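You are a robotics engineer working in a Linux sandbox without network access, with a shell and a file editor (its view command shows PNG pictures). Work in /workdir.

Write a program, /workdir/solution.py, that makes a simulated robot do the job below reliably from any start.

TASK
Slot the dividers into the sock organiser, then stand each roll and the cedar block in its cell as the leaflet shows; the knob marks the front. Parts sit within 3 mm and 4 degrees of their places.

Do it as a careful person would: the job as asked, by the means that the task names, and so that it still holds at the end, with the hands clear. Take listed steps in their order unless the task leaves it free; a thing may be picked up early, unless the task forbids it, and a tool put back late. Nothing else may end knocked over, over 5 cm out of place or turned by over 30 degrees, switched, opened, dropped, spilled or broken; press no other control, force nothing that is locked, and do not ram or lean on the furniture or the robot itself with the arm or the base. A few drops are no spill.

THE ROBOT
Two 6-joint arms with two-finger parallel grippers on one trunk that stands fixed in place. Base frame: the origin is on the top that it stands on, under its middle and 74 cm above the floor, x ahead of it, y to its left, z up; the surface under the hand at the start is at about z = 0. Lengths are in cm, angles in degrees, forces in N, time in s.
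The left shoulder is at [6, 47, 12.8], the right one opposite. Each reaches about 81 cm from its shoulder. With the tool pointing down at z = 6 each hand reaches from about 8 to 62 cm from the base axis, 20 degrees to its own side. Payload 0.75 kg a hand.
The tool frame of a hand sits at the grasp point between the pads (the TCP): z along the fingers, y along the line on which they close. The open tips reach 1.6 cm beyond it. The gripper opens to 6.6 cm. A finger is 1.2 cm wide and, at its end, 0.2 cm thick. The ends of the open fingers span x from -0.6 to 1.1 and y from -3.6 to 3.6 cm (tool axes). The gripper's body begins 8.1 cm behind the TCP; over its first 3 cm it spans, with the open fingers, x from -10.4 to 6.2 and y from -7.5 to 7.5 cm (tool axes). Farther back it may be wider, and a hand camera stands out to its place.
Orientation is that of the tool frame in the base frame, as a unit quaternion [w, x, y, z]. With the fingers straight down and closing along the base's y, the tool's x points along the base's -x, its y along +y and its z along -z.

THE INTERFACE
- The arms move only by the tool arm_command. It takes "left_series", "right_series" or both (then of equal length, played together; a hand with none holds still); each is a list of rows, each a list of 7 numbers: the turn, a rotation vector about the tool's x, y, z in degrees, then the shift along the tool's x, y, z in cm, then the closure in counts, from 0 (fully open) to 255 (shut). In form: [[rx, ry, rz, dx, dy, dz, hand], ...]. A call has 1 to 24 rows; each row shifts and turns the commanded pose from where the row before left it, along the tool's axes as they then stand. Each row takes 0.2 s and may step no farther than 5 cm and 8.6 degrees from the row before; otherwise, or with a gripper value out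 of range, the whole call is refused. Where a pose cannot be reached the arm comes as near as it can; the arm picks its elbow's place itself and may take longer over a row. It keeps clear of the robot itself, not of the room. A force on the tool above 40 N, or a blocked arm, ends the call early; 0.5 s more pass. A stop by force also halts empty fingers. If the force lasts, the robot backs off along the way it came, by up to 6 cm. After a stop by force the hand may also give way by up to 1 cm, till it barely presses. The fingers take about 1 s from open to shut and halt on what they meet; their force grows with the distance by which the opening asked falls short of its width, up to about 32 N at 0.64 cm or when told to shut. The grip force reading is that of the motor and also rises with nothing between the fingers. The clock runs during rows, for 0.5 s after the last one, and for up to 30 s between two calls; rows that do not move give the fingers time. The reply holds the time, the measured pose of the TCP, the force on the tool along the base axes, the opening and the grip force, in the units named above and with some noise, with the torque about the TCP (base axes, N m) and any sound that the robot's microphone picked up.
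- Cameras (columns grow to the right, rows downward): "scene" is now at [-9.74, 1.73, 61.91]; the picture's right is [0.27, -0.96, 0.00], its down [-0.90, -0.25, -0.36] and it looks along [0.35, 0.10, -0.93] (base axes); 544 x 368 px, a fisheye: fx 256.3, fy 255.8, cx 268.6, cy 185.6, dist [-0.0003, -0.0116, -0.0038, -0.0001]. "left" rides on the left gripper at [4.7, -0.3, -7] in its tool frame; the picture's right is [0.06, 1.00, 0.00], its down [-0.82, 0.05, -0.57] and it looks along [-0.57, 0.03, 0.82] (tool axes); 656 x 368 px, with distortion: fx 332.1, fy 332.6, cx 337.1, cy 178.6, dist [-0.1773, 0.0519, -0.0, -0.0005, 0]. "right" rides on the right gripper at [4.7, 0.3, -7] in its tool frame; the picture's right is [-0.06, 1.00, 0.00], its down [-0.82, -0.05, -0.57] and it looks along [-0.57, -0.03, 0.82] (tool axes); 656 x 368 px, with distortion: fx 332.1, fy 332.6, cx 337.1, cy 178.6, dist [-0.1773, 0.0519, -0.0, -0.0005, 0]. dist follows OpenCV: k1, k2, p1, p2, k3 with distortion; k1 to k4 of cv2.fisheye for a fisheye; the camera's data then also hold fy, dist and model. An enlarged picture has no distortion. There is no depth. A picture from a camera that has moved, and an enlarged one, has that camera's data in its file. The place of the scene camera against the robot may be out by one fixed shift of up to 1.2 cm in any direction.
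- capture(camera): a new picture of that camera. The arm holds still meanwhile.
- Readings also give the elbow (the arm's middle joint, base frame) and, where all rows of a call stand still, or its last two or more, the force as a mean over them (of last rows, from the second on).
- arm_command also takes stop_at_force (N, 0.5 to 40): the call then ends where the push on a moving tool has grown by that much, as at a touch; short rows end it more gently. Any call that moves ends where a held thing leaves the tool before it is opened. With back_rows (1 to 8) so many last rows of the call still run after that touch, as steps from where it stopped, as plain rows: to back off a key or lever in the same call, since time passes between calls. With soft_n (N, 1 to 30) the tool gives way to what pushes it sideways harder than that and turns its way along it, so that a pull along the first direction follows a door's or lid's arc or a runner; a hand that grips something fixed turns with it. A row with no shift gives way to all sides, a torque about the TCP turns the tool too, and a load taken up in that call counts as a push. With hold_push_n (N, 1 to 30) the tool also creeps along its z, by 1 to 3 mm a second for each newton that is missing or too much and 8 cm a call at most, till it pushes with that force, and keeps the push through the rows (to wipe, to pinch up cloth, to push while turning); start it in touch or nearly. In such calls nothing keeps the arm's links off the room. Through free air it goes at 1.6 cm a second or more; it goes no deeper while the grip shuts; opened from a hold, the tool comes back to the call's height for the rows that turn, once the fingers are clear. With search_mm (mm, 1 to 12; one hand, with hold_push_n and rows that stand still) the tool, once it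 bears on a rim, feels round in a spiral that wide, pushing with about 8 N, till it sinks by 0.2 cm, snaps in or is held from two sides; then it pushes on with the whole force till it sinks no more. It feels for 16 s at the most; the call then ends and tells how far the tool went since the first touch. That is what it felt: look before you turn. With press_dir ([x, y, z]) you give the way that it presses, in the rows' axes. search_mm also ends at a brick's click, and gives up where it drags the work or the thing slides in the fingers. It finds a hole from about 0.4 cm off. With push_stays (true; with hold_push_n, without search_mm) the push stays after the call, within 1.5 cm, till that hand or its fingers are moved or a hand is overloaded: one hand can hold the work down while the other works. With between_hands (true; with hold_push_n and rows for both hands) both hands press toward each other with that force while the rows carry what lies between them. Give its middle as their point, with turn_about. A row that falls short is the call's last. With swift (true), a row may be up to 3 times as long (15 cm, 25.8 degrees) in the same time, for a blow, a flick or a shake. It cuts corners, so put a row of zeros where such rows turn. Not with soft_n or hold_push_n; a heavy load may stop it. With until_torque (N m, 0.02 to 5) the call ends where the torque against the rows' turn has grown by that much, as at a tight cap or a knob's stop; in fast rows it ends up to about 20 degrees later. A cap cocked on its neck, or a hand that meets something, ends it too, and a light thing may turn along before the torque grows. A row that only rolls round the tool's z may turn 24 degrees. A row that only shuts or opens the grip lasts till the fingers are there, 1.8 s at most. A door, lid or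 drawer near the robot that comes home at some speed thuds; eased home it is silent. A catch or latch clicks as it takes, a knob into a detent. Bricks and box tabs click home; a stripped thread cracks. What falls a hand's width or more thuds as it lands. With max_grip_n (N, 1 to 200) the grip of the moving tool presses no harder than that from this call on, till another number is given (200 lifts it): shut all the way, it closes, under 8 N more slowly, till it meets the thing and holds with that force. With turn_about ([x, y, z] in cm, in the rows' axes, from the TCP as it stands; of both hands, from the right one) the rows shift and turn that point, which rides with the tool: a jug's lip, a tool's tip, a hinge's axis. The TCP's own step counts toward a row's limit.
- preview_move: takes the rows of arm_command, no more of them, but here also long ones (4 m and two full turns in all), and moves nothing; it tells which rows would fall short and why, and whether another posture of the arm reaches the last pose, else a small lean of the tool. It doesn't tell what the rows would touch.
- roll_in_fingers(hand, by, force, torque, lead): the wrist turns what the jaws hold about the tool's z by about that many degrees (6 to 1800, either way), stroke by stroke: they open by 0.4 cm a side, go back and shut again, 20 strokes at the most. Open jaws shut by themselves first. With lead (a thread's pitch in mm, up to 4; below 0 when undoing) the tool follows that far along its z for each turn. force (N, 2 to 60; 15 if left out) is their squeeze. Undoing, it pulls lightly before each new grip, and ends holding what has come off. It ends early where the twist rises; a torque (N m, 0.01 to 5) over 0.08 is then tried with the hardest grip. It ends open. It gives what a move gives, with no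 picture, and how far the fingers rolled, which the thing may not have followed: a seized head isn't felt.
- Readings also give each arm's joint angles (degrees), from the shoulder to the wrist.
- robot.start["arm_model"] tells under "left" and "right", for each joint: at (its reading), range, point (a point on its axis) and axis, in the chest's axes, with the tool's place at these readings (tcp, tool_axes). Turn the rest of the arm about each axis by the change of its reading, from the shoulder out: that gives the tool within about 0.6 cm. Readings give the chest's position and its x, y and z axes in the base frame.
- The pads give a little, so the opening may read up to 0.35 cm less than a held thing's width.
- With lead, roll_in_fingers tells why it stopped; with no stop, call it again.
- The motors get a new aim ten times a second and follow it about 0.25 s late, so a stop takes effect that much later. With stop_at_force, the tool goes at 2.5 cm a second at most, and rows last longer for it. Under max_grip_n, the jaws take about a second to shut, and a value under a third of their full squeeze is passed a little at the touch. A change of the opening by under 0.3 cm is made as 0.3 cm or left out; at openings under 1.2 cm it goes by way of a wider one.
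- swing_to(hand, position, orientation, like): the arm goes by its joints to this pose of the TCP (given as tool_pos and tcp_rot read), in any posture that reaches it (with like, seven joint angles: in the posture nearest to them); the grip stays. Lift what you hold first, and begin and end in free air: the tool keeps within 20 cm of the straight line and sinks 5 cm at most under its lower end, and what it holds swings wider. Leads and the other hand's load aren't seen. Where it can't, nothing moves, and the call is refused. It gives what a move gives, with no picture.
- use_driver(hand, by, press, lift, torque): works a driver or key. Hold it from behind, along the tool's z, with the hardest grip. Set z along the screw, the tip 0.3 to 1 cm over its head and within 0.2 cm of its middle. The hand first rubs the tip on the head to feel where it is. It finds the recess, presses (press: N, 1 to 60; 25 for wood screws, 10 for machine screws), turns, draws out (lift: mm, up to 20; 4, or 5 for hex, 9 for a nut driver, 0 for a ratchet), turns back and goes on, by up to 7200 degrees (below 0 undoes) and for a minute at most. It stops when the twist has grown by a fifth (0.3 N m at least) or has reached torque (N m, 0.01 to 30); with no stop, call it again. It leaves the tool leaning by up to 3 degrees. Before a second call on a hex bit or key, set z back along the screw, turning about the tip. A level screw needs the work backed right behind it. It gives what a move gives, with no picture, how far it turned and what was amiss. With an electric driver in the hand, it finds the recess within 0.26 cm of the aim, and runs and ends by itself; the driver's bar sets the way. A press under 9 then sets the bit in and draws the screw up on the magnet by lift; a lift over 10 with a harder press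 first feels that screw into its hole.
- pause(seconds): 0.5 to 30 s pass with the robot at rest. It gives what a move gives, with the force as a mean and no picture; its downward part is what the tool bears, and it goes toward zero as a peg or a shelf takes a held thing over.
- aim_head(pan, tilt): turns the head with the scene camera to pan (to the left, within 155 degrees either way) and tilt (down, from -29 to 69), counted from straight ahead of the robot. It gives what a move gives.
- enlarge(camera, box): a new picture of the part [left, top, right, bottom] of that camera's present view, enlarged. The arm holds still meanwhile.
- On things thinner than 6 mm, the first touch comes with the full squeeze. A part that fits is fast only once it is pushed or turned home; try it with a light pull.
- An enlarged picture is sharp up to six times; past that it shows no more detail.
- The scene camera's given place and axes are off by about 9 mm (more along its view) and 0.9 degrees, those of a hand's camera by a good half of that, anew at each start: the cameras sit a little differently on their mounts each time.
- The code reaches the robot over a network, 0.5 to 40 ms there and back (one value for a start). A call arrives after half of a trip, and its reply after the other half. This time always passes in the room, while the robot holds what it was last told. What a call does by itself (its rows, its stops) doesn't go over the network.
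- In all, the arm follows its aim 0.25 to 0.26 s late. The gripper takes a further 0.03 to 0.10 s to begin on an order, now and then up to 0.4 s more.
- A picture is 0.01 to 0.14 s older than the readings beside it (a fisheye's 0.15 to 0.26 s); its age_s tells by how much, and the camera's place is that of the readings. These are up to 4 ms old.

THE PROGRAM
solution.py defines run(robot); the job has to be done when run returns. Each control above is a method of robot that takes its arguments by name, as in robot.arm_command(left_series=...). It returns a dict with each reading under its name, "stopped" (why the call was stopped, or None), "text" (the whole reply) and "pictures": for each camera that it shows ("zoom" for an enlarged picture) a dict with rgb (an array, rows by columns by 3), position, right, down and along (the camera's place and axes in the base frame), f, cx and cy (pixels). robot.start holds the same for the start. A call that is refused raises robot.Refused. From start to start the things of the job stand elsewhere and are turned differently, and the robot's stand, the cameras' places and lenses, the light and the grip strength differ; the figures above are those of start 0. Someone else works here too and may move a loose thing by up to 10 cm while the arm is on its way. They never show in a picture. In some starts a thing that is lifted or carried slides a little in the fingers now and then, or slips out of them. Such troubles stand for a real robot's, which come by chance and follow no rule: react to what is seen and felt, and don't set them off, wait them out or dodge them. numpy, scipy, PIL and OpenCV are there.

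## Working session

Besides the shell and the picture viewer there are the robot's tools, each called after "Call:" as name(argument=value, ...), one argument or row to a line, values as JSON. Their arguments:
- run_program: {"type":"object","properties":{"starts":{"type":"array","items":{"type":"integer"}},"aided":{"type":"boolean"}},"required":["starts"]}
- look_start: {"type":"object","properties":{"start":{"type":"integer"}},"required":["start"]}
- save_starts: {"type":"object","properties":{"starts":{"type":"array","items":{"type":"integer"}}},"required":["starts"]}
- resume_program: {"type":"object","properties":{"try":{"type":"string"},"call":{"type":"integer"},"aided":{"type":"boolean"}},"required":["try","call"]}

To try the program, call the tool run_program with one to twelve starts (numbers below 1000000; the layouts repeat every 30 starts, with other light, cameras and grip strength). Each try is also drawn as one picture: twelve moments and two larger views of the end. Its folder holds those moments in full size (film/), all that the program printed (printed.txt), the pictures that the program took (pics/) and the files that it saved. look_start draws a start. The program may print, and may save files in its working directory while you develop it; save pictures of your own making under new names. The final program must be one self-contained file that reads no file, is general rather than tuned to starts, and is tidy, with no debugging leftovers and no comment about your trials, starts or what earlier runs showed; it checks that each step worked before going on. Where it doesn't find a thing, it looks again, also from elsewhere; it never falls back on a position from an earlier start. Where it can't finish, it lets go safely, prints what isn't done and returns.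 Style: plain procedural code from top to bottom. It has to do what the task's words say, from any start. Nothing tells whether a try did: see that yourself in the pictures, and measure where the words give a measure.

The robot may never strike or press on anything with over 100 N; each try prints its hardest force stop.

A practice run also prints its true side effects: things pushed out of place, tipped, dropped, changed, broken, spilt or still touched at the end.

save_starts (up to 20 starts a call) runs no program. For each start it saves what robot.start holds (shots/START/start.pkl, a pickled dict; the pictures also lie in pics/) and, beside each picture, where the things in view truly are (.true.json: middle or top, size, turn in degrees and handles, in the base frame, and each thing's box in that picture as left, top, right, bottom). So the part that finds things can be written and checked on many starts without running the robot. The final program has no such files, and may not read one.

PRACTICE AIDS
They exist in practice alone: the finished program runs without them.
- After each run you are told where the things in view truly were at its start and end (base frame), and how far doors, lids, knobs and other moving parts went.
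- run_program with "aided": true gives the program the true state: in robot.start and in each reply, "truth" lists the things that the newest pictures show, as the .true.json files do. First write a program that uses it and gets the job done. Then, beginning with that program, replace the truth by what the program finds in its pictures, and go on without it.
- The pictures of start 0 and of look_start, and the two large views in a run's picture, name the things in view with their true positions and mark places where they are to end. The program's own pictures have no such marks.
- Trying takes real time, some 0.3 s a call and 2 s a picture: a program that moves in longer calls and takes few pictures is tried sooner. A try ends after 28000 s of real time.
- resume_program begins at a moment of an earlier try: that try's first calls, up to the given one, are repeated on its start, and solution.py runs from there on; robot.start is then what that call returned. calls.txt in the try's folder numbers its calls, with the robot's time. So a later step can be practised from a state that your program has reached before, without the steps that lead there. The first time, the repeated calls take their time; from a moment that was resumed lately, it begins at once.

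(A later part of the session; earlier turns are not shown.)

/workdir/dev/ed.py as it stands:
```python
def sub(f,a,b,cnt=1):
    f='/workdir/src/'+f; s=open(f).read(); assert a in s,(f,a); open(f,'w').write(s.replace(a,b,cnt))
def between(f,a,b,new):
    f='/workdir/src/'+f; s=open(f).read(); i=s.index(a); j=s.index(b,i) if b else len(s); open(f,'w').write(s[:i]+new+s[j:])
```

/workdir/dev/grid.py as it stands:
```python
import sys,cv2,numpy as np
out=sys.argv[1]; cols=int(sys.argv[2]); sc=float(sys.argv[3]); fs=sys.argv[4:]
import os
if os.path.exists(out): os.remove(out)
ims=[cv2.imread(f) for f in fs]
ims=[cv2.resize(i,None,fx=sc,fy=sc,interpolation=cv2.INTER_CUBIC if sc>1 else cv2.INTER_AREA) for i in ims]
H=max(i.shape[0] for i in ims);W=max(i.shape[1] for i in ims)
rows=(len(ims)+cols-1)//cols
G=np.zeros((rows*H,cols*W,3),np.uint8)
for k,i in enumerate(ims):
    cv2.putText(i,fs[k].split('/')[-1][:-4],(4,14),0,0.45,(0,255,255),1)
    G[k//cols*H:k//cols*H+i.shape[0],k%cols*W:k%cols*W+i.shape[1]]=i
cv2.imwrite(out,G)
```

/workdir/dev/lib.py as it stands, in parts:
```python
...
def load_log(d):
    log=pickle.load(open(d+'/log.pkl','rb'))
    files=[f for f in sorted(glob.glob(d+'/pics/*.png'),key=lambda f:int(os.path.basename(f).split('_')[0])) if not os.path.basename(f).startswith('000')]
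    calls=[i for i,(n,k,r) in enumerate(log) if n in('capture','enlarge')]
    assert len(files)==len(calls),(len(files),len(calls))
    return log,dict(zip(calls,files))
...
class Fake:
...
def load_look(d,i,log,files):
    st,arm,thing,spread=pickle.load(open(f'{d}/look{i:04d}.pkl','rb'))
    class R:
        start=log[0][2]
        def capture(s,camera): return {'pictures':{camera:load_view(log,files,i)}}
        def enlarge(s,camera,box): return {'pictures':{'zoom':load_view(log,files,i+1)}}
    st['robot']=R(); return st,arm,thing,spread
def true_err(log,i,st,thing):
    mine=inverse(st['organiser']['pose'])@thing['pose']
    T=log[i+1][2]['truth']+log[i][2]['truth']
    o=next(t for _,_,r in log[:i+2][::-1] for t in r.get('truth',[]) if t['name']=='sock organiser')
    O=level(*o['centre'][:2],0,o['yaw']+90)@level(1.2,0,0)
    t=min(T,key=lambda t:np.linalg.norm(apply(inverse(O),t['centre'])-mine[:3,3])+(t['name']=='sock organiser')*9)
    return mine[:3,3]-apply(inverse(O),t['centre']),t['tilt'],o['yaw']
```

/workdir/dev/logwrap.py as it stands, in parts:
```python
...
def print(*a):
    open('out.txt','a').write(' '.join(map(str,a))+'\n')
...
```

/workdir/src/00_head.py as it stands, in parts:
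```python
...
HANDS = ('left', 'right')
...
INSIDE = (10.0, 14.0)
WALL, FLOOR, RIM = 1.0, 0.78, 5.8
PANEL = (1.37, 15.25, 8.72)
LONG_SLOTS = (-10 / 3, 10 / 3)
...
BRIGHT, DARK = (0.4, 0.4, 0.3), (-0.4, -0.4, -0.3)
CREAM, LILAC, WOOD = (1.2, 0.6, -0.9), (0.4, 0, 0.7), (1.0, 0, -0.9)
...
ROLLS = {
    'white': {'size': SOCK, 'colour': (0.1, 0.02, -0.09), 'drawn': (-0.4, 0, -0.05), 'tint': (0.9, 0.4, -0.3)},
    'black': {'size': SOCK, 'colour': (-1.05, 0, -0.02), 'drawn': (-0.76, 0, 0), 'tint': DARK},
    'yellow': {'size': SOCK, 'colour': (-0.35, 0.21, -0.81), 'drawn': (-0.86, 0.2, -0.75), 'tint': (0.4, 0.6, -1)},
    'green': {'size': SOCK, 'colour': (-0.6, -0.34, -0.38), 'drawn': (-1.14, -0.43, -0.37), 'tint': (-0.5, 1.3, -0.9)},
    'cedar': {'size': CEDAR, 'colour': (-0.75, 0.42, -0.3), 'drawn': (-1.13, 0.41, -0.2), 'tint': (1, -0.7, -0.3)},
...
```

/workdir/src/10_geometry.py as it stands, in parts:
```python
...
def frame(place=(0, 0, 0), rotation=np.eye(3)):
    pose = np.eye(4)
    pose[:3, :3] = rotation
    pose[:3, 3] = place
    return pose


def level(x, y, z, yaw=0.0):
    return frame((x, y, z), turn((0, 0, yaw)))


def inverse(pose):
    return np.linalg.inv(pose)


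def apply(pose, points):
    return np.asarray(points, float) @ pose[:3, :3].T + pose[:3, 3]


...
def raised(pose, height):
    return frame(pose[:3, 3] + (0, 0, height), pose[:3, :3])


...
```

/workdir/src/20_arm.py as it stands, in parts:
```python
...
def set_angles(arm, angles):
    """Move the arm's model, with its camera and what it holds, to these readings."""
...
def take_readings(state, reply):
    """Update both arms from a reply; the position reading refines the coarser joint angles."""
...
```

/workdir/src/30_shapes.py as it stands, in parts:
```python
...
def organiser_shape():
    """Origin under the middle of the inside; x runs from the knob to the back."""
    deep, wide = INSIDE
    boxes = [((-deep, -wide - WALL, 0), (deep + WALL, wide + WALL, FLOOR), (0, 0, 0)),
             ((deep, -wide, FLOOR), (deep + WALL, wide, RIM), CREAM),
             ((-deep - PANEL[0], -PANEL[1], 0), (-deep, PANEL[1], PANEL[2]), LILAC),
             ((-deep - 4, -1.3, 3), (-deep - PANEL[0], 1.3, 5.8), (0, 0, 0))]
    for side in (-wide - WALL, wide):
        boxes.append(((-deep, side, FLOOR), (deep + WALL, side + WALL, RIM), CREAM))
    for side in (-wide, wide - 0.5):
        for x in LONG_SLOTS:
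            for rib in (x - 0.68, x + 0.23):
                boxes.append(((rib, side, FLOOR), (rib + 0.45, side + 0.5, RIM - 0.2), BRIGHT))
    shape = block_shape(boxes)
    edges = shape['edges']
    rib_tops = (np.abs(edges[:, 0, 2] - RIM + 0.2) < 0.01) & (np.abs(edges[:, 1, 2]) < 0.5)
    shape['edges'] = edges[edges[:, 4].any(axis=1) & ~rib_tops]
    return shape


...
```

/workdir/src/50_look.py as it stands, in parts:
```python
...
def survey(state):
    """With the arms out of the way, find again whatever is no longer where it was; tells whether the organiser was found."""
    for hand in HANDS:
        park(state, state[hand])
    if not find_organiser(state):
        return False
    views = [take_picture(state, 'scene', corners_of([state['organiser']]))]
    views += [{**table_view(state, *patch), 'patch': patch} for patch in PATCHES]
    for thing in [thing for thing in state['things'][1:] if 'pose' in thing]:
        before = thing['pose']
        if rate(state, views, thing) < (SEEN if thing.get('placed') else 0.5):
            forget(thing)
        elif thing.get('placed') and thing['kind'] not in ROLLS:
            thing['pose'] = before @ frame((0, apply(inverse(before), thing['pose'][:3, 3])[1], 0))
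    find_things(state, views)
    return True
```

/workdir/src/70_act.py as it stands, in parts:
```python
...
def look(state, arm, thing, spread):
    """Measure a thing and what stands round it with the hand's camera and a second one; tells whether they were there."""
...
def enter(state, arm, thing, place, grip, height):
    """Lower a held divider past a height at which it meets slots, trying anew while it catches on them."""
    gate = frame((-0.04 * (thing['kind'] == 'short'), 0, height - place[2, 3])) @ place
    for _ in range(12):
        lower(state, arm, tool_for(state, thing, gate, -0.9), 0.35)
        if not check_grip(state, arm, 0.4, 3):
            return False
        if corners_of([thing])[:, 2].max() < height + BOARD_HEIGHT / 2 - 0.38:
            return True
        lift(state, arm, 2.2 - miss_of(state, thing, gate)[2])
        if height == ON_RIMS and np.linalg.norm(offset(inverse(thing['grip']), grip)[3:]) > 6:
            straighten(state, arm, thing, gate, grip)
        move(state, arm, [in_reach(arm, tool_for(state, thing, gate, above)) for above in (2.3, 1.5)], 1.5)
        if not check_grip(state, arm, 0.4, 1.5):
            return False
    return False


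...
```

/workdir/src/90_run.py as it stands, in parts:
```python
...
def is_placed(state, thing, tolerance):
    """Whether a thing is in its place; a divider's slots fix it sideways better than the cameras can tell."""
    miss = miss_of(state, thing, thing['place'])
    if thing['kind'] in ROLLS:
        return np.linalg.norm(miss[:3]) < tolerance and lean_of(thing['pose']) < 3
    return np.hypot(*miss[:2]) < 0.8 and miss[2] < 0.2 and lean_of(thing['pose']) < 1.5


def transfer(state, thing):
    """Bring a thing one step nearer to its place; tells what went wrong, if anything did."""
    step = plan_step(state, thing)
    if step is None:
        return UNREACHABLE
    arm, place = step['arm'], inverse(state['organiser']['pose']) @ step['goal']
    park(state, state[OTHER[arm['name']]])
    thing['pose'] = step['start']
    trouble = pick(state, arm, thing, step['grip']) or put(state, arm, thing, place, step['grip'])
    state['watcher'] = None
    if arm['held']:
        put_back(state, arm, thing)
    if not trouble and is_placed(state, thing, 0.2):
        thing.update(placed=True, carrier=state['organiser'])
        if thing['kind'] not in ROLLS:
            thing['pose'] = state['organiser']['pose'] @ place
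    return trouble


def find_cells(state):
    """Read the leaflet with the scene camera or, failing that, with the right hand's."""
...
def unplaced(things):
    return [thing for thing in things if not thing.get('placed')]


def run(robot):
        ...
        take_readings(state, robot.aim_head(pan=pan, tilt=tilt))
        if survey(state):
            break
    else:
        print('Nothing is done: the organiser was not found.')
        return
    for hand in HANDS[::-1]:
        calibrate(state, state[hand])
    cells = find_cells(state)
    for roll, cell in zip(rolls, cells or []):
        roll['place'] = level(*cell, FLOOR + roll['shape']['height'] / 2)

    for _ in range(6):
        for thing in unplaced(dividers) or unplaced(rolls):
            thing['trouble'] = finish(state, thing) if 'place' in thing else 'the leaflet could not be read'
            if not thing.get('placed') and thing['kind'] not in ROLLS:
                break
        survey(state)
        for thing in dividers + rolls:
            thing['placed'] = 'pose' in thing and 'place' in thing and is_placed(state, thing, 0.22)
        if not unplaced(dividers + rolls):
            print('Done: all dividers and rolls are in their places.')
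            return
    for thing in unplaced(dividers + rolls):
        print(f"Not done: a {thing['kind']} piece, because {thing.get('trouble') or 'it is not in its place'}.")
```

```bash
cd /workdir && cat > dev/st4.py <<'E'
exec(open('dev/lib.py').read())
from collections import Counter
C=Counter()
for d in sorted(glob.glob('runs/02[125]_*')):
    log=pickle.load(open(d+'/log.pkl','rb'))
    T=next(r['truth'] for _,_,r in log[::-1] if r.get('truth') and len(r['truth'])>12)
    T0=log[0][2]['truth']
    o=next(t for t in T if t['name']=='sock organiser'); o0=next((t for t in T0 if t['name']=='sock organiser'),o)
    L=sorted(round(t['centre'][0]-o['centre'][0],2) for t in T if 'long' in t['name'])
    S=sorted(round(t['centre'][1]-o['centre'][1],2) for t in T if 'short' in t['name'])
    X=[round(t['centre'][0]-o['centre'][0],2) for t in T if 'short' in t['name']]
    print(d[5:],o0['centre'],o['centre'],o['yaw'],o['size'],L,S,X)
E
python dev/st4.py
```

```text
021_start10 [31.5, 2.0, 4.4] [31.5, 2.0, 4.4] -90.0 [30.6, 24.4, 8.8] [-2.2, 4.5] [-6.9, 0.1, 7.1] [1.2, 1.2, 1.2]
021_start12 [36.5, 2.0, 4.4] [36.5, 2.0, 4.4] -90.0 [30.6, 24.4, 8.8] [-2.2, 4.5] [-6.9, 0.1, 7.1] [1.1, 1.1, 1.1]
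021_start13 [36.5, 2.0, 4.4] [36.5, 2.0, 4.4] -90.0 [30.6, 24.4, 8.8] [-2.1, 4.6] [-7.1, -0.1, 7.0] [1.2, 1.2, 1.2]
021_start14 [31.5, -3.0, 4.4] [31.5, -3.0, 4.4] -90.0 [30.6, 24.4, 8.8] [-2.1, 4.5] [-6.9, 0.1, 7.1] [1.2, 1.2, 1.2]
021_start15 [36.5, 2.0, 4.4] [36.5, 2.0, 4.4] -90.0 [30.6, 24.4, 8.8] [-2.2, 4.5] [0.1, 33.0, 33.0] [-1.6, -5.6, 1.1]
021_start16 [36.5, 2.0, 4.4] [36.4, 2.1, 4.4] -90.0 [30.6, 24.4, 8.8] [-2.1, 4.5] [-6.9, 0.1, 7.1] [1.2, 1.2, 1.2]
021_start4 [36.5, 2.0, 4.4] [36.5, 2.0, 4.4] -90.0 [30.6, 24.4, 8.8] [-2.2, 4.5] [-7.0, 0.0, 7.0] [1.2, 1.2, 1.2]
021_start9 [36.7, 2.6, 4.4] [36.7, 2.6, 4.4] -90.0 [30.6, 24.4, 8.8] [-2.1, 4.5] [-7.0, 0.0, 7.0] [1.2, 1.2, 1.2]
022_start10 [31.5, 2.0, 4.4] [31.5, 2.0, 4.4] -90.0 [30.6, 24.4, 8.8] [-2.2, 4.5] [-7.0, 0.0, 7.1] [1.1, 1.2, 1.1]
022_start15 [36.5, 2.0, 4.4] [36.5, 2.0, 4.4] -90.0 [30.6, 24.4, 8.8] [-2.2, 4.5] [-7.0, 0.0, 7.0] [1.2, 1.2, 1.2]
022_start16 [36.5, 2.0, 4.4] [36.5, 2.0, 4.4] -90.0 [30.6, 24.4, 8.8] [-2.1, 4.6] [-7.1, -0.1, 6.9] [1.2, 1.2, 1.2]
022_start17 [36.5, 2.0, 4.4] [36.5, 2.0, 4.4] -90.0 [30.6, 24.4, 8.8] [-2.1, 4.6] [-7.1, -0.1, 6.8] [1.3, 1.2, 1.2]
022_start18 [36.6, 2.6, 4.4] [36.6, 2.6, 4.4] -90.0 [30.6, 24.4, 8.8] [-2.1, 4.6] [-7.1, -0.1, 6.9] [1.2, 1.2, 1.2]
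022_start19 [31.5, -3.0, 4.4] [32.1, -2.9, 4.4] -89.0 [30.6, 24.4, 8.8] [-5.6, 4.6] [1.4, 32.9, 32.9] [-2.1, 0.8, -10.1]
022_start20 [31.5, 2.0, 4.4] [31.5, 2.0, 4.4] -90.0 [30.6, 24.4, 8.8] [-2.2, 4.5] [-7.1, -0.1, 6.9] [1.2, 1.2, 1.2]
022_start21 [36.5, 2.0, 4.4] [36.5, 2.0, 4.4] -90.0 [30.6, 24.4, 8.8] [-2.1, 4.5] [-7.1, -0.1, 6.9] [1.2, 1.2, 1.2]
025_start17 [36.5, 2.0, 4.4] [36.5, 2.0, 4.4] -90.0 [30.6, 24.4, 8.8] [-2.2, 4.5] [-7.0, -0.1, 6.9] [1.2, 1.2, 1.2]
025_start22 [36.5, 2.0, 4.4] [36.5, 2.0, 4.4] -90.0 [30.6, 24.4, 8.8] [-2.2, 4.5] [-6.9, 0.1, 7.1] [1.1, 1.1, 1.2]
025_start23 [31.6, 1.8, 4.4] [31.6, 1.8, 4.4] -90.0 [30.6, 24.4, 8.8] [-2.2, 4.5] [-7.1, -0.2, 6.8] [1.2, 1.2, 1.1]
025_start24 [36.5, 2.0, 4.4] [36.5, 2.0, 4.4] -90.0 [30.6, 24.4, 8.8] [-2.2, 4.5] [-7.0, 0.0, 7.0] [1.1, 1.2, 1.2]
025_start25 [36.5, 2.0, 4.4] [36.5, 2.0, 4.4] -90.0 [30.6, 24.4, 8.8] [-2.2, 4.5] [-7.1, -0.1, 6.9] [1.1, 1.2, 1.2]
025_start26 [31.5, 2.0, 4.4] [31.5, 2.0, 4.4] -90.0 [30.6, 24.4, 8.8] [-2.2, 4.5] [-6.9, 0.1, 7.1] [1.1, 1.1, 1.2]
025_start27 [36.5, 2.0, 4.4] [36.5, 2.0, 4.4] -90.0 [30.6, 24.4, 8.8] [-2.2, 4.5] [-7.0, 0.0, 6.9] [1.1, 1.2, 1.2]
025_start5 [36.5, 2.0, 4.4] [36.5, 2.0, 4.4] -90.0 [30.6, 24.4, 8.8] [-2.2, 4.5] [-7.1, -0.1, 6.9] [1.2, 1.2, 1.2]
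```

```bash
cd /workdir && sed -i 's/level(1.2,0,0)/level(1.175,0,0)/' dev/lib.py dev/hooks.py && cat > dev/t20.py <<'E'
exec(open('dev/lib.py').read())
import re,collections
SH=float(sys.argv[1]); RID=int(sys.argv[2])
def shifted():
    s=organiser_shape(); e=s['edges']; rib=(np.abs(e[:,4]-BRIGHT).sum(1)<1e-6); e[~rib,0,0]+=SH; return s
R=collections.defaultdict(list)
for d in sorted(glob.glob('runs/025_*')):
    log,files=load_log(d)
    for l in open(d+'/out.txt'):
        m=re.match(r'RESULT (\d+) None \w+ (\w+) est \[(.*?)\]',l)
        if not m or m[2] not in ROLLS or abs(float(m[3].split()[0]))>10: continue
        i=int(m[1])-2
        st,arm,thing,spread=load_look(d,i,log,files)
        for h in HANDS: set_angles(st[h],st[h]['angles'])
        st['organiser']['shape']=shifted()
        for t in st['things'][1:3]: t['pose']=st['organiser']['pose']@t['place']
        ok=look(st,arm,thing,spread)
        R['rel',m[2]].append(true_err(log,i,st,thing)[0])
    if d.endswith(('25','26')): continue
    n=len(log)-1
    fk=Fake(d,n-6); st['robot']=fk
    thing['placed']=True; thing['carrier']=st['organiser']
    take_readings(st,next(r for nm,k,r in log[::-1] if nm=='arm_command'))
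    park=lambda *a:None
    _fit=fit
    def fit(views,things,*a):
        if RID and things[0] is st['organiser']: things=things+st['things'][1:3]
        return _fit(views,things,*a)
    survey(st); fit=_fit
    for t in st['things'][1:]:
        if 'pose' in t: R['scene',t['kind']].append(true_err(log,n-3,st,t)[0])
for k in sorted(R):
    v=np.array(R[k])[:,:2]; print(k,len(v),'mean',v.mean(0),'sd',v.std(0),'max',np.hypot(*v[:,:2].T).max().round(2))
for w in ('rel','scene'):
    v=np.vstack([R[k] for k in R if k[0]==w and k[1] in ROLLS]); print(sys.argv[1:],w,'rms',np.sqrt((v[:,:2]**2).sum(1).mean()).round(3))
E
export OMP_NUM_THREADS=1; (python dev/t20.py 0 1 > /tmp/a.txt &  python dev/t20.py 0.06 0 > /tmp/b.txt; wait); paste /tmp/a.txt /tmp/b.txt | cut -c1-190
```

```text
('rel', 'black') 15 mean [ 0.01 -0.01] sd [0.05 0.04] max 0.12	('rel', 'black') 15 mean [ 0.03 -0.01] sd [0.05 0.04] max 0.13
('rel', 'cedar') 7 mean [ 0.02 -0.01] sd [0.02 0.02] max 0.05	('rel', 'cedar') 7 mean [ 0.05 -0.  ] sd [0.02 0.02] max 0.07
('rel', 'green') 7 mean [-0.03 -0.03] sd [0.04 0.03] max 0.15	('rel', 'green') 7 mean [ 0.02 -0.03] sd [0.04 0.03] max 0.12
('rel', 'purple') 7 mean [0.06 0.02] sd [0.02 0.03] max 0.1	('rel', 'purple') 7 mean [0.07 0.02] sd [0.02 0.03] max 0.1
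('rel', 'red') 8 mean [-0.05  0.01] sd [0.05 0.02] max 0.13	('rel', 'red') 8 mean [0.   0.01] sd [0.04 0.02] max 0.08
('rel', 'white') 17 mean [-0.05 -0.01] sd [0.04 0.04] max 0.15	('rel', 'white') 17 mean [-0.01 -0.01] sd [0.04 0.04] max 0.12
('rel', 'yellow') 7 mean [ 0.01 -0.02] sd [0.04 0.03] max 0.09	('rel', 'yellow') 7 mean [ 0.03 -0.02] sd [0.04 0.03] max 0.12
('scene', 'black') 12 mean [-0.08 -0.03] sd [0.04 0.03] max 0.13	('scene', 'black') 12 mean [-0.03 -0.03] sd [0.04 0.03] max 0.08
('scene', 'cedar') 6 mean [ 0.05 -0.02] sd [0.04 0.02] max 0.12	('scene', 'cedar') 6 mean [ 0.09 -0.02] sd [0.03 0.02] max 0.16
('scene', 'green') 6 mean [-0.03 -0.02] sd [0.04 0.03] max 0.13	('scene', 'green') 6 mean [ 0.02 -0.02] sd [0.04 0.03] max 0.1
('scene', 'long') 12 mean [-0.05 -0.  ] sd [0.04 0.09] max 0.21	('scene', 'long') 12 mean [-0. -0.] sd [0.04 0.09] max 0.2
('scene', 'purple') 6 mean [-0.01  0.02] sd [0.03 0.04] max 0.07	('scene', 'purple') 6 mean [0.03 0.02] sd [0.03 0.04] max 0.09
('scene', 'red') 6 mean [-0.07  0.02] sd [0.04 0.02] max 0.13	('scene', 'red') 6 mean [-0.02  0.02] sd [0.04 0.02] max 0.08
('scene', 'short') 18 mean [0.   0.02] sd [0.04 0.04] max 0.11	('scene', 'short') 18 mean [0.   0.02] sd [0.04 0.04] max 0.1
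('scene', 'white') 12 mean [-0.07  0.01] sd [0.04 0.03] max 0.18	('scene', 'white') 12 mean [-0.02  0.01] sd [0.05 0.03] max 0.13
('scene', 'yellow') 6 mean [ 0.03 -0.03] sd [0.03 0.02] max 0.08	('scene', 'yellow') 6 mean [ 0.08 -0.03] sd [0.03 0.02] max 0.12
['0', '1'] rel rms 0.068	['0.06', '0'] rel rms 0.065
['0', '1'] scene rms 0.079	['0.06', '0'] scene rms 0.069
```

```bash
cd /workdir && cat > dev/st5.py <<'E'
import glob,re,sys,numpy as np,collections
np.set_printoptions(precision=3,suppress=True)
R=collections.defaultdict(list); N=collections.defaultdict(list)
for f in sorted(glob.glob(f'runs/{sys.argv[1]}_start*/out.txt')):
    n=0
    for l in open(f):
        if l.startswith('====='): n=0; hand=l.split()[3] if len(l.split())>4 else ''
        m=re.match(r'look (\d+) (long|short) est \[(.*?)\] lean \S+ err \[(.*?)\] tilt \S+ sup (\S+) slid',l)
        if m:
            n+=1; p=np.array(m[3].split(),float)
            R[m[2],hand,'high' if p[2]>8 else 'low'].append(np.array(m[4].split(),float))
        m=re.match(r'RESULT \d+ .* (long|short) est',l)
        if m: N[m[1]].append(n)
for k in sorted(R): v=np.array(R[k]); print(k,len(v),v.mean(0),v.std(0))
for k in N: print(k,'looks',N[k])
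E
python dev/st5.py 025
```

```text
('long', 'l', 'high') 20 [-0.008 -0.002  0.011] [0.037 0.037 0.078]
('long', 'l', 'low') 18 [-0.012  0.023 -0.063] [0.032 0.028 0.034]
('short', 'l', 'high') 28 [ 0.032  0.012 -0.074] [0.048 0.069 0.068]
('short', 'l', 'low') 42 [ 0.038  0.009 -0.065] [0.034 0.076 0.053]
('short', 'r', 'low') 12 [ 0.004  0.02  -0.127] [0.062 0.04  0.03 ]
long looks [4, 2, 4, 2, 2, 2, 4, 2, 2, 2, 2, 2, 2, 2, 2, 2]
short looks [2, 2, 3, 3, 2, 2, 3, 3, 3, 3, 3, 2, 2, 3, 3, 4, 2, 3, 3, 3, 3, 3, 2, 2, 3, 3, 4, 2, 3, 3]
```

```bash
cd /workdir && cat > /tmp/e.py <<'E'
exec(open('dev/ed.py').read())
between('30_shapes.py','''    """Origin under the middle of the inside''',"    for side in (-wide, wide - 0.5)",'''    """Origin under the middle of the inside; x runs from the knob to the back."""
    front, back, wide = RIM_SHIFT - INSIDE[0], RIM_SHIFT + INSIDE[0], INSIDE[1]
    boxes = [((front, -wide - WALL, 0), (back + WALL, wide + WALL, FLOOR), (0, 0, 0)),
             ((back, -wide, FLOOR), (back + WALL, wide, RIM), CREAM),
             ((front - PANEL[0], -PANEL[1], 0), (front, PANEL[1], PANEL[2]), LILAC),
             ((front - 4, -1.3, 3), (front - PANEL[0], 1.3, 5.8), (0, 0, 0))]
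    for side in (-wide - WALL, wide):
        boxes.append(((front, side, FLOOR), (back + WALL, side + WALL, RIM), CREAM))
''')
sub('00_head.py',"WALL, FLOOR, RIM = 1.0, 0.78, 5.8\n","WALL, FLOOR, RIM, RIM_SHIFT = 1.0, 0.78, 5.8, 0.05\n")
sub('50_look.py','''            thing['pose'] = before @ frame((0, apply(inverse(before), thing['pose'][:3, 3])[1], 0))''',
'''            play = apply(inverse(before), thing['pose'][:3, 3])[1] if thing['kind'] == 'short' else 0
            thing['pose'] = before @ frame((0, play, 0))''')
sub('70_act.py',"gate = frame((-0.04 * (thing['kind'] == 'short'), 0, height - place[2, 3])) @ place","gate = raised(place, height - place[2, 3])")
sub('90_run.py',"is_placed(state, thing, 0.2):","is_placed(state, thing, 0.17):")
sub('90_run.py',"is_placed(state, thing, 0.22)","is_placed(state, thing, 0.21)")
between('90_run.py',"    cells = find_cells(state)\n","        for thing in unplaced(dividers) or","""
    for _ in range(6):
        state['mirages'] = []
        if 'place' not in rolls[0]:
            for roll, cell in zip(rolls, find_cells(state) or []):
                roll['place'] = level(*cell, FLOOR + roll['shape']['height'] / 2)
""")
E
python /tmp/e.py; tail -32 src/90_run.py
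cat > dev/leaftest.py <<'E'

_rl=read_leaflet; _cnt=[0]
def read_leaflet(view):
    c=_rl(view); _cnt[0]+=1; print('LEAFLET',_cnt[0],c and np.round(c,1).tolist())
    return c if _cnt[0]>5 else None
E
./build.sh dev/logwrap.py dev/hooks.py dev/leaftest.py; cat dev/sum2.py | head -30
```

```text
    dividers += [{'kind': 'short', 'shape': divider_shape(19.8, LONG_SLOTS, -1), 'place': place} for place in slots_of('short')]
    rolls = [{'kind': kind, 'shape': roll_shape(kind)} for kind in CONTENTS]
    state = {'robot': robot, 'eye': {'correction': np.eye(4)}, 'organiser': organiser, 'things': [organiser, *dividers, *rolls],
             'mirages': [], **{hand: make_arm(robot.start, hand) for hand in HANDS}}

    for pan, tilt in HEAD_POSES:
        take_readings(state, robot.aim_head(pan=pan, tilt=tilt))
        if survey(state):
            break
    else:
        print('Nothing is done: the organiser was not found.')
        return
    for hand in HANDS[::-1]:
        calibrate(state, state[hand])

    for _ in range(6):
        state['mirages'] = []
        if 'place' not in rolls[0]:
            for roll, cell in zip(rolls, find_cells(state) or []):
                roll['place'] = level(*cell, FLOOR + roll['shape']['height'] / 2)
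        for thing in unplaced(dividers) or unplaced(rolls):
            thing['trouble'] = finish(state, thing) if 'place' in thing else 'the leaflet could not be read'
            if not thing.get('placed') and thing['kind'] not in ROLLS:
                break
        survey(state)
        for thing in dividers + rolls:
            thing['placed'] = 'pose' in thing and 'place' in thing and is_placed(state, thing, 0.21)
        if not unplaced(dividers + rolls):
            print('Done: all dividers and rolls are in their places.')
            return
    for thing in unplaced(dividers + rolls):
        print(f"Not done: a {thing['kind']} piece, because {thing.get('trouble') or 'it is not in its place'}.")
exec(open('dev/lib.py').read())
import re
def finals(log):
    seen={}
    T=next(r['truth'] for n,k,r in log[::-1] if n=='enlarge' and r.get('truth') and any(t['name']=='sock organiser' for t in r['truth']) and len(r['truth'])>13)
    o=[t for t in T if t['name']=='sock organiser'][0]; O=level(*o['centre'][:2],0,o['yaw']+90)@level(1.2,0,0)
    longs=[apply(inverse(O),t['centre']) for t in T if t['name']=='short divider']
    out=[]
    for t in T:
        if 'roll' in t['name'] or 'cedar' in t['name']:
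            p=apply(inverse(O),t['centre']); out.append(min(np.hypot(p[0]-x,p[1]-y) for x in(-20/3,0,20/3) for y in(-10.5,-3.5,3.5,10.5)))
    return np.sort(out)[::-1]
for d in sorted(glob.glob('runs/'+sys.argv[1]+'_start*')):
    L=open(d+'/out.txt').read().split('\n')
    try: f=finals(pickle.load(open(d+'/log.pkl','rb')))[:4]
    except StopIteration: f=''
    print('##',d[5:],[l[:60] for l in L if l.startswith(('Done','Not','cpu'))][:3],f,'transfers',sum(l.startswith('=====') for l in L))
    last=None; shown=0
    def show(s):
        global shown; shown+=1
        if shown<=int(sys.argv[2] if len(sys.argv)>2 else 8): print('  ',s[:150])
    for l in L:
        if l.startswith('====='): last=l
        if l.startswith(('STOP','SOUND','LOOKFAIL','STRAIGHT','HAND_V')): show(l[:110])
        if l.startswith('RESULT'):
            n=int(l.split()[1])-int(last.split()[1]); kind=last.split()[2]
            if ' None ' not in l[:20] or n>(85 if kind in('long','short') else 45) or 'False' in l and abs(float(re.findall(r'est \[ *([-\d\.]+)',l)[0]))<12 and kind in ROLLS: show(' '.join(last.split()[1:4]+last.split()[5:7])+f' -> {n} '+l.split(None,2)[2][:110])
        if l.startswith('SURVEY') and "[]" not in l: show(l)
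```

Call:
run_program(
  starts=[25,26,28,29],
  aided=true,
)

```text
start 25: the program ran to its end; ended at 946 s after 743 calls; force stops 0; side effects: none; picture: runs/026_start25/film.png
truly, at the start (base frame, cm): sock organiser middle [36.5, 2.0, 4.4], turned -90.0 degrees; long divider middle [43.0, 35.0, 2.9], turned -90.0 degrees; long divider middle [39.0, 35.0, 2.9], turned -90.0 degrees; short divider middle [35.0, 35.0, 2.9], turned -90.0 degrees; short divider middle [31.0, 35.0, 2.9], turned -90.0 degrees; short divider middle [27.0, 35.0, 2.9], turned -90.0 degrees; sock roll middle [35.5, -37.2, 4.0], turned -90.0 degrees; sock roll middle [43.7, -20.8, 4.0], turned -90.0 degrees; sock roll middle [27.3, -29.0, 4.0], turned -90.0 degrees; sock roll middle [43.7, -37.2, 4.0], turned -90.0 degrees; sock roll middle [43.7, -29.0, 4.0], turned -90.0 degrees; sock roll middle [27.3, -37.2, 4.0], turned -90.0 degrees; rolled tie middle [35.5, -20.8, 4.2], turned -90.0 degrees; rolled tie middle [27.3, -20.8, 4.2], turned -90.0 degrees; cedar block middle [35.5, -29.0, 3.9], turned -90.0 degrees; sock tray middle [35.5, -29.0, 0.6], turned -90.0 degrees
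truly, at the end (base frame, cm): sock organiser middle [36.5, 2.0, 4.4], turned -90.0 degrees; long divider middle [41.0, 2.1, 3.3], turned -90.0 degrees; long divider middle [34.3, 2.1, 3.3], turned -90.0 degrees; short divider middle [37.7, 9.1, 3.3], turned 0.0 degrees; short divider middle [37.6, 2.1, 3.3], turned 0.0 degrees; short divider middle [37.6, -4.9, 3.3], turned -180.0 degrees; sock roll middle [44.4, 12.5, 4.4], turned -31.0 degrees; sock roll middle [44.3, 5.6, 4.4], turned -76.0 degrees; sock roll middle [37.7, 12.6, 4.4], turned -45.0 degrees; sock roll middle [37.6, 5.6, 4.4], turned -61.0 degrees; sock roll middle [31.0, 12.6, 4.4], turned 14.0 degrees; sock roll middle [31.1, 5.5, 4.4], turned 29.0 degrees; rolled tie middle [44.5, -8.5, 4.6], turned -120.0 degrees; rolled tie middle [37.8, -8.4, 4.6], turned -90.0 degrees; cedar block middle [30.9, -1.5, 4.3], turned -91.0 degrees; divider tray middle [34.8, 35.0, 1.0], turned -90.0 degrees
truly, parts that move: socket bar switch turns from -6 (shut) to 6 (open) degrees: -6 at the start, -6 to -6 on the way, -6 at the end

start 26: the program ran to its end; ended at 826 s after 649 calls; force stops 0; side effects: none; picture: runs/026_start26/film.png
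truly, at the start (base frame, cm): sock organiser middle [31.5, 2.0, 4.4], turned -90.0 degrees; long divider middle [38.0, 35.0, 2.9], turned -90.0 degrees; long divider middle [34.0, 35.0, 2.9], turned -90.0 degrees; short divider middle [30.0, 35.0, 2.9], turned -90.0 degrees; short divider middle [26.0, 35.0, 2.9], turned -90.0 degrees; short divider middle [22.0, 35.0, 2.9], turned -90.0 degrees; sock roll middle [30.5, -37.2, 4.0], turned -90.0 degrees; sock roll middle [38.7, -20.8, 4.0], turned -90.0 degrees; sock roll middle [22.3, -29.0, 4.0], turned -90.0 degrees; sock roll middle [38.7, -37.2, 4.0], turned -90.0 degrees; sock roll middle [38.7, -29.0, 4.0], turned -90.0 degrees; sock roll middle [22.3, -37.2, 4.0], turned -90.0 degrees; rolled tie middle [30.5, -20.8, 4.2], turned -90.0 degrees; rolled tie middle [22.3, -20.8, 4.2], turned -90.0 degrees; cedar block middle [30.5, -29.0, 3.9], turned -90.0 degrees; sock tray middle [30.5, -29.0, 0.6], turned -90.0 degrees
truly, at the end (base frame, cm): sock organiser middle [31.5, 2.0, 4.4], turned -90.0 degrees; long divider middle [29.4, 2.1, 3.3], turned -90.0 degrees; long divider middle [36.0, 2.1, 3.3], turned -90.0 degrees; short divider middle [32.7, 2.1, 3.3], turned 0.0 degrees; short divider middle [32.7, 9.1, 3.3], turned 0.0 degrees; short divider middle [32.7, -4.9, 3.3], turned -180.0 degrees; sock roll middle [39.3, 5.6, 4.4], turned -105.0 degrees; sock roll middle [39.4, 12.5, 4.4], turned -75.0 degrees; sock roll middle [32.7, 12.4, 4.4], turned -15.0 degrees; sock roll middle [32.7, 5.4, 4.4], turned -61.0 degrees; sock roll middle [26.0, 12.5, 4.4], turned 30.0 degrees; sock roll middle [26.1, 5.6, 4.4], turned -122.0 degrees; rolled tie middle [39.4, -8.5, 4.6], turned -120.0 degrees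; rolled tie middle [32.7, -8.4, 4.6], turned -90.0 degrees; cedar block middle [26.0, -1.5, 4.3], turned -87.0 degrees; divider tray middle [29.6, 35.0, 1.0], turned -90.0 degrees
truly, parts that move: socket bar switch turns from -6 (shut) to 6 (open) degrees: -6 at the start, -6 to -6 on the way, -6 at the end

start 28: the program ran to its end; ended at 873 s after 680 calls; force stops 0; side effects: none; picture: runs/026_start28/film.png
truly, at the start (base frame, cm): sock organiser middle [31.5, 2.0, 4.4], turned -90.0 degrees; long divider middle [38.0, 35.0, 2.9], turned -90.0 degrees; long divider middle [34.0, 35.0, 2.9], turned -90.0 degrees; short divider middle [30.0, 35.0, 2.9], turned -90.0 degrees; short divider middle [26.0, 35.0, 2.9], turned -90.0 degrees; short divider middle [22.0, 35.0, 2.9], turned -90.0 degrees; sock roll middle [30.1, -37.4, 4.0], turned -90.0 degrees; sock roll middle [38.4, -21.1, 4.0], turned -90.0 degrees; sock roll middle [21.9, -29.2, 4.0], turned -90.0 degrees; sock roll middle [38.3, -37.5, 4.0], turned -90.0 degrees; sock roll middle [38.3, -29.3, 4.0], turned -90.0 degrees; sock roll middle [21.9, -37.4, 4.0], turned -90.0 degrees; rolled tie middle [30.2, -21.0, 4.2], turned -90.0 degrees; rolled tie middle [22.0, -21.0, 4.2], turned -90.0 degrees; cedar block middle [30.1, -29.2, 3.9], turned -90.0 degrees; sock tray middle [30.1, -29.2, 0.6], turned -90.0 degrees
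truly, at the end (base frame, cm): sock organiser middle [31.5, 2.0, 4.4], turned -90.0 degrees; long divider middle [29.3, 2.0, 3.3], turned -90.0 degrees; long divider middle [36.0, 2.0, 3.3], turned -90.0 degrees; short divider middle [32.6, 9.0, 3.3], turned 0.0 degrees; short divider middle [32.6, 2.0, 3.3], turned 0.0 degrees; short divider middle [32.7, -5.0, 3.3], turned -180.0 degrees; sock roll middle [39.3, 12.5, 4.4], turned -30.0 degrees; sock roll middle [39.4, 5.4, 4.4], turned -90.0 degrees; sock roll middle [32.7, 5.5, 4.4], turned 15.0 degrees; sock roll middle [32.7, 12.4, 4.4], turned -45.0 degrees; sock roll middle [25.9, 12.5, 4.4], turned 15.0 degrees; sock roll middle [26.0, 5.4, 4.4], turned 45.0 degrees; rolled tie middle [39.4, -8.6, 4.6], turned -120.0 degrees; rolled tie middle [32.7, -8.4, 4.6], turned -90.0 degrees; cedar block middle [26.1, -1.5, 4.3], turned -90.0 degrees; divider tray middle [29.7, 35.0, 1.0], turned -90.0 degrees
truly, parts that move: socket bar switch turns from -6 (shut) to 6 (open) degrees: -6 at the start, -6 to -6 on the way, -6 at the end

start 29: the program ran to its end; ended at 1095 s after 895 calls; force stops 0; side effects: none; picture: runs/026_start29/film.png
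truly, at the start (base frame, cm): sock organiser middle [36.6, 0.8, 4.4], turned -90.0 degrees; long divider middle [45.0, 33.1, 2.9], turned -94.0 degrees; long divider middle [41.0, 33.4, 2.9], turned -94.0 degrees; short divider middle [37.0, 33.7, 2.9], turned -94.0 degrees; short divider middle [33.1, 34.0, 2.9], turned -94.0 degrees; short divider middle [29.1, 34.3, 2.9], turned -94.0 degrees; sock roll middle [35.5, -37.2, 4.0], turned -90.0 degrees; sock roll middle [43.7, -20.8, 4.0], turned -90.0 degrees; sock roll middle [27.3, -29.0, 4.0], turned -90.0 degrees; sock roll middle [43.7, -37.2, 4.0], turned -90.0 degrees; sock roll middle [43.7, -29.0, 4.0], turned -90.0 degrees; sock roll middle [27.3, -37.2, 4.0], turned -90.0 degrees; rolled tie middle [35.5, -20.8, 4.2], turned -90.0 degrees; rolled tie middle [27.3, -20.8, 4.2], turned -90.0 degrees; cedar block middle [35.5, -29.0, 3.9], turned -90.0 degrees; sock tray middle [35.5, -29.0, 0.6], turned -90.0 degrees
truly, at the end (base frame, cm): sock organiser middle [36.6, 0.8, 4.4], turned -90.0 degrees; long divider middle [41.1, 0.8, 3.3], turned -90.0 degrees; long divider middle [34.4, 1.0, 3.3], turned -90.0 degrees; short divider middle [37.8, 7.9, 3.3], turned -1.0 degrees; short divider middle [37.7, -6.1, 3.3], turned 179.0 degrees; short divider middle [37.8, 0.9, 3.3], turned -1.0 degrees; sock roll middle [44.6, 11.3, 4.4], turned -29.0 degrees; sock roll middle [44.4, 4.4, 4.4], turned -89.0 degrees; sock roll middle [37.7, 4.5, 4.4], turned -149.0 degrees; sock roll middle [37.9, 11.4, 4.4], turned 1.0 degrees; sock roll middle [31.1, 11.3, 4.4], turned 15.0 degrees; sock roll middle [31.2, 4.5, 4.4], turned 45.0 degrees; rolled tie middle [44.5, -9.8, 4.6], turned -120.0 degrees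; rolled tie middle [37.8, -9.6, 4.6], turned -90.0 degrees; cedar block middle [31.0, -2.7, 4.3], turned -89.0 degrees; divider tray middle [36.7, 33.7, 1.0], turned -94.0 degrees
truly, parts that move: socket bar switch turns from -6 (shut) to 6 (open) degrees: -6 at the start, -6 to -6 on the way, -6 at the end
```

```bash
cd /workdir && sed -i 's/level(1.2,0,0)/level(1.175,0,0)/' dev/sum2.py && python dev/sum2.py 026; grep -h LEAFLET runs/026_*/out.txt | cut -c1-60; python dev/st5.py 026; python dev/st2.py 026
```

```text
## 026_start25 ['Done: all dividers and rolls are in their places.', 'cpu 82 wall 509'] [0.16 0.16 0.12 0.11] transfers 20
   LOOKFAIL 342 white est [-18.98   0.03   3.61] lean 0.2 err [ 1.39 -5.07  0.01] tilt 0 sup 0.04 
   335 white l al0.0 ti0 -> 7 it was not where it had been None no pose
   642 purple r al0.0 ti0 -> 30 None False purple est [  0.18 -10.42   4.6 ] lean 0.1 err [ 0.05 -0.02  0.  ] tilt 0
## 026_start26 ['Done: all dividers and rolls are in their places.', 'cpu 74 wall 460'] [0.14 0.11 0.1  0.1 ] transfers 17
## 026_start28 ['Done: all dividers and rolls are in their places.', 'cpu 72 wall 477'] [0.12 0.12 0.11 0.1 ] transfers 17
   339 white r al0.0 ti25 -> 36 None False white est [6.81 3.6  4.4 ] lean 0.0 err [-0.01  0.    0.  ] tilt 0
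## 026_start29 ['Done: all dividers and rolls are in their places.', 'cpu 98 wall 602'] [0.22 0.21 0.16 0.16] transfers 23
   356 white l al0.0 ti0 -> 33 None False white est [ 6.76 10.36  4.41] lean 0.1 err [-0.06 -0.04  0.01] tilt 0
   485 black l al0.0 ti0 -> 37 None False black est [-0.17 10.56  4.37] lean 0.0 err [ 0.01 -0.04 -0.03] tilt 0
   522 black l al0.0 ti0 -> 29 None False black est [-0.16 10.6   4.37] lean 0.1 err [ 0.02  0.   -0.03] tilt 0
   LOOKFAIL 745 cedar est [-6.67 -3.5   4.28] lean 0.0 err [-0.19  0.3  -0.02] tilt 0 sup 0.14 
   707 cedar r al0.0 ti0 -> 38 it was not where it had been put False cedar est [-6.67 -3.5   4.28] lean 0.0 err [-0.19  0.3  -0.02] tilt 0
LEAFLET 1 [[6.7, 3.5], [6.7, 10.5], [0.0, 3.5], [0.0, 10.5],
LEAFLET 2 [[6.7, 10.5], [6.7, 3.5], [0.0, 3.5], [0.0, 10.5],
LEAFLET 3 None
LEAFLET 4 [[6.7, 3.5], [6.7, 10.5], [0.0, 10.5], [0.0, 3.5],
LEAFLET 5 None
LEAFLET 6 [[6.7, 10.5], [6.7, 3.5], [0.0, 3.5], [0.0, 10.5],
LEAFLET 1 [[6.7, 10.5], [6.7, 3.5], [0.0, 10.5], [0.0, 3.5],
LEAFLET 2 None
LEAFLET 3 None
LEAFLET 4 [[6.7, 3.5], [6.7, 10.5], [0.0, 10.5], [0.0, 3.5],
LEAFLET 5 None
LEAFLET 6 [[6.7, 3.5], [6.7, 10.5], [0.0, 3.5], [0.0, 10.5],
LEAFLET 1 [[6.7, 10.5], [6.7, 3.5], [0.0, 3.5], [0.0, 10.5],
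LEAFLET 2 [[6.7, 10.5], [6.7, 3.5], [0.0, 3.5], [0.0, 10.5],
LEAFLET 3 None
LEAFLET 4 [[6.7, 3.5], [6.7, 10.5], [0.0, 3.5], [0.0, 10.5],
LEAFLET 5 None
LEAFLET 6 [[6.7, 10.5], [6.7, 3.5], [0.0, 10.5], [0.0, 3.5],
LEAFLET 1 [[6.7, 10.5], [6.7, 3.5], [0.0, 10.5], [0.0, 3.5],
LEAFLET 2 None
LEAFLET 3 None
LEAFLET 4 [[6.7, 10.5], [6.7, 3.5], [0.0, 10.5], [0.0, 3.5],
LEAFLET 5 None
LEAFLET 6 [[6.7, 10.5], [6.7, 3.5], [0.0, 10.5], [0.0, 3.5],
('long', 'l', 'high') 8 [ 0.055 -0.011  0.11 ] [0.054 0.043 0.148]
('long', 'l', 'low') 8 [ 0.022 -0.009 -0.034] [0.052 0.042 0.039]
('short', 'l', 'high') 14 [ 0.014 -0.005 -0.088] [0.053 0.053 0.033]
('short', 'l', 'low') 22 [ 0.026 -0.032 -0.051] [0.052 0.065 0.069]
('short', 'r', 'low') 4 [ 0.045  0.018 -0.158] [0.027 0.04  0.019]
long looks [2, 2, 2, 2, 2, 2, 2, 2]
short looks [2, 2, 3, 3, 3, 3, 3, 3, 3, 3, 4, 2, 3, 3]
true xy | true(cam fwd,left) | lowered | hand err | rest
('l', 'flat') 16 
 mean [ 0.    0.02 -0.02  0.03 -0.02 -0.01 -0.   -0.04 -0.01  0.01  0.02] 
 sd   [0.1  0.09 0.11 0.07 0.04 0.05 0.07 0.05 0.04 0.06 0.07] [0.18 0.21 0.21 0.21]
('r', 'flat') 19 
 mean [ 0.05  0.02  0.03 -0.    0.01  0.01 -0.01  0.01  0.01 -0.01 -0.01] 
 sd   [0.07 0.08 0.09 0.07 0.05 0.04 0.04 0.05 0.06 0.05 0.07] [0.16 0.16 0.16 0.22]
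('r', 'tilt>15') 7 
 mean [-0.03  0.04  0.01  0.05 -0.02  0.02  0.   -0.02  0.03  0.01 -0.06] 
 sd   [0.09 0.09 0.11 0.07 0.02 0.06 0.09 0.06 0.06 0.05 0.08] [0.11 0.12 0.18 0.21]
```

```bash
cd /workdir && sed -n '/===== 707/,/RESULT 745/p' runs/026_start29/out.txt | cut -c1-230; R=runs/026_start29; ls $R | grep -E "fit07(2|3|4)"; python dev/grid.py view/a.png 4 0.6 $(ls $R/fit07[234]*)
```

```text
===== 707 cedar r c1.6 al0.0 ti0 yaw30>31 [ 35. -29.]>[30. -2.]
  fit@712 ced:98/0.92 pur:75/0.51 red:88/0.78 | rig[ 0.    0.05 -0.03  0.06 -0.03 -0.01] ced[ 0.01  0.03  0.    0.    0.   -0.  ] pur[0.02 0.01 0.   0.   0.   0.  ]
look 712 cedar est [ -2.14 -29.78   3.9 ] lean 0.0 err [0.14 0.02 0.  ] tilt 0 sup 0.92 
  lowered 716 [ 0.01 -0.08 -0.   -0.1  -0.4   0.24] [ 1.4 -1.2  3.7]
  fit@722 ced:54/0.66 | ced[-0.04 -0.02  0.05 -0.08  0.14 -0.  ]
  fit@722 ced:54/0.40 | ced[-0.02 -0.01  0.05  0.05 -0.09  0.  ]
  fit@722 ced:54/0.31 | ced[-0.02 -0.01  0.02  0.03 -0.04  0.  ]
  fit@722 ced:54/0.28 | ced[-0.03 -0.02  0.01 -0.01  0.   -0.  ]
  fit@722 ced:54/0.28 | ced[-0.04 -0.02  0.   -0.   -0.01  0.  ]
  fit@722 ced:86/0.56 org:694/0.77 lon:80/0.59 lon:165/0.71 sho:80/0.70 sho:83/0.84 sho:125/0.78 bla:144/0.60 yel:163/0.72 | rig[0.03 0.01 0.01 0.01 0.02 0.04] ced[-0.02 -0.01  0.06 -0.08  0.18  0.04] org[-0.   -0.    0.    0.    
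look 722 cedar est [-6.48 -3.29 11.66] lean 0.1 err [0.09 0.01 0.06] tilt 0 sup 0.56 slid [ 0.05 -0.05  0.18]
  lowered 729 [-0.12 -0.02  0.11  0.45 -0.31  0.09] [-0.2 -0.9  3.6]
  fit@731 ced:54/0.51 | ced[-0.   -0.    0.   -0.03  0.04 -0.  ]
  fit@731 ced:54/0.35 | ced[ 0.    0.    0.02  0.   -0.   -0.  ]
  fit@731 ced:54/0.31 | ced[ 0.    0.    0.01 -0.    0.   -0.  ]
  fit@731 ced:54/0.27 | ced[ 0.    0.    0.01 -0.   -0.   -0.  ]
  fit@731 ced:54/0.27 | ced[ 0.01  0.01  0.    0.01 -0.01  0.  ]
  fit@731 ced:57/0.57 org:564/0.72 lon:68/0.59 lon:96/0.67 sho:36/0.62 sho:80/0.84 sho:73/0.75 bla:31/0.36 yel:93/0.70 | rig[ 0.02  0.03  0.    0.19 -0.05  0.  ] ced[ 0.02  0.04  0.01  0.18 -0.03  0.  ] org[0.01 0.   0.   0.   0. 
look 731 cedar est [-6.76 -3.45  5.59] lean 0.7 err [ 0.02 -0.05 -0.01] tilt 1 sup 0.57 slid [-0.   -0.    0.02]
  lowered 741 [ 0.22 -0.25 -0.03 -0.6   0.07 -0.17] [-1.1 -2.   3.4]
  fit@745 ced:70/0.14 org:630/0.75 lon:108/0.61 lon:152/0.69 sho:51/0.67 sho:124/0.83 sho:97/0.76 bla:128/0.64 yel:127/0.69 | rig[ 0.    0.    0.01  0.05 -0.04  0.02] ced[0.15 0.01 0.01 0.01 0.03 0.  ] org[ 0.   -0.    0.    0.   
LOOKFAIL 745 cedar est [-6.67 -3.5   4.28] lean 0.0 err [-0.19  0.3  -0.02] tilt 0 sup 0.14 
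RESULT 745 it was not where it had been put False cedar est [-6.67 -3.5   4.28] lean 0.0 err [-0.19  0.3  -0.02] tilt 0
fit0722_0.jpg
fit0722_1.jpg
fit0731_0.jpg
fit0731_1.jpg
fit0745_0.jpg
fit0745_1.jpg
fit0749_0.jpg
```

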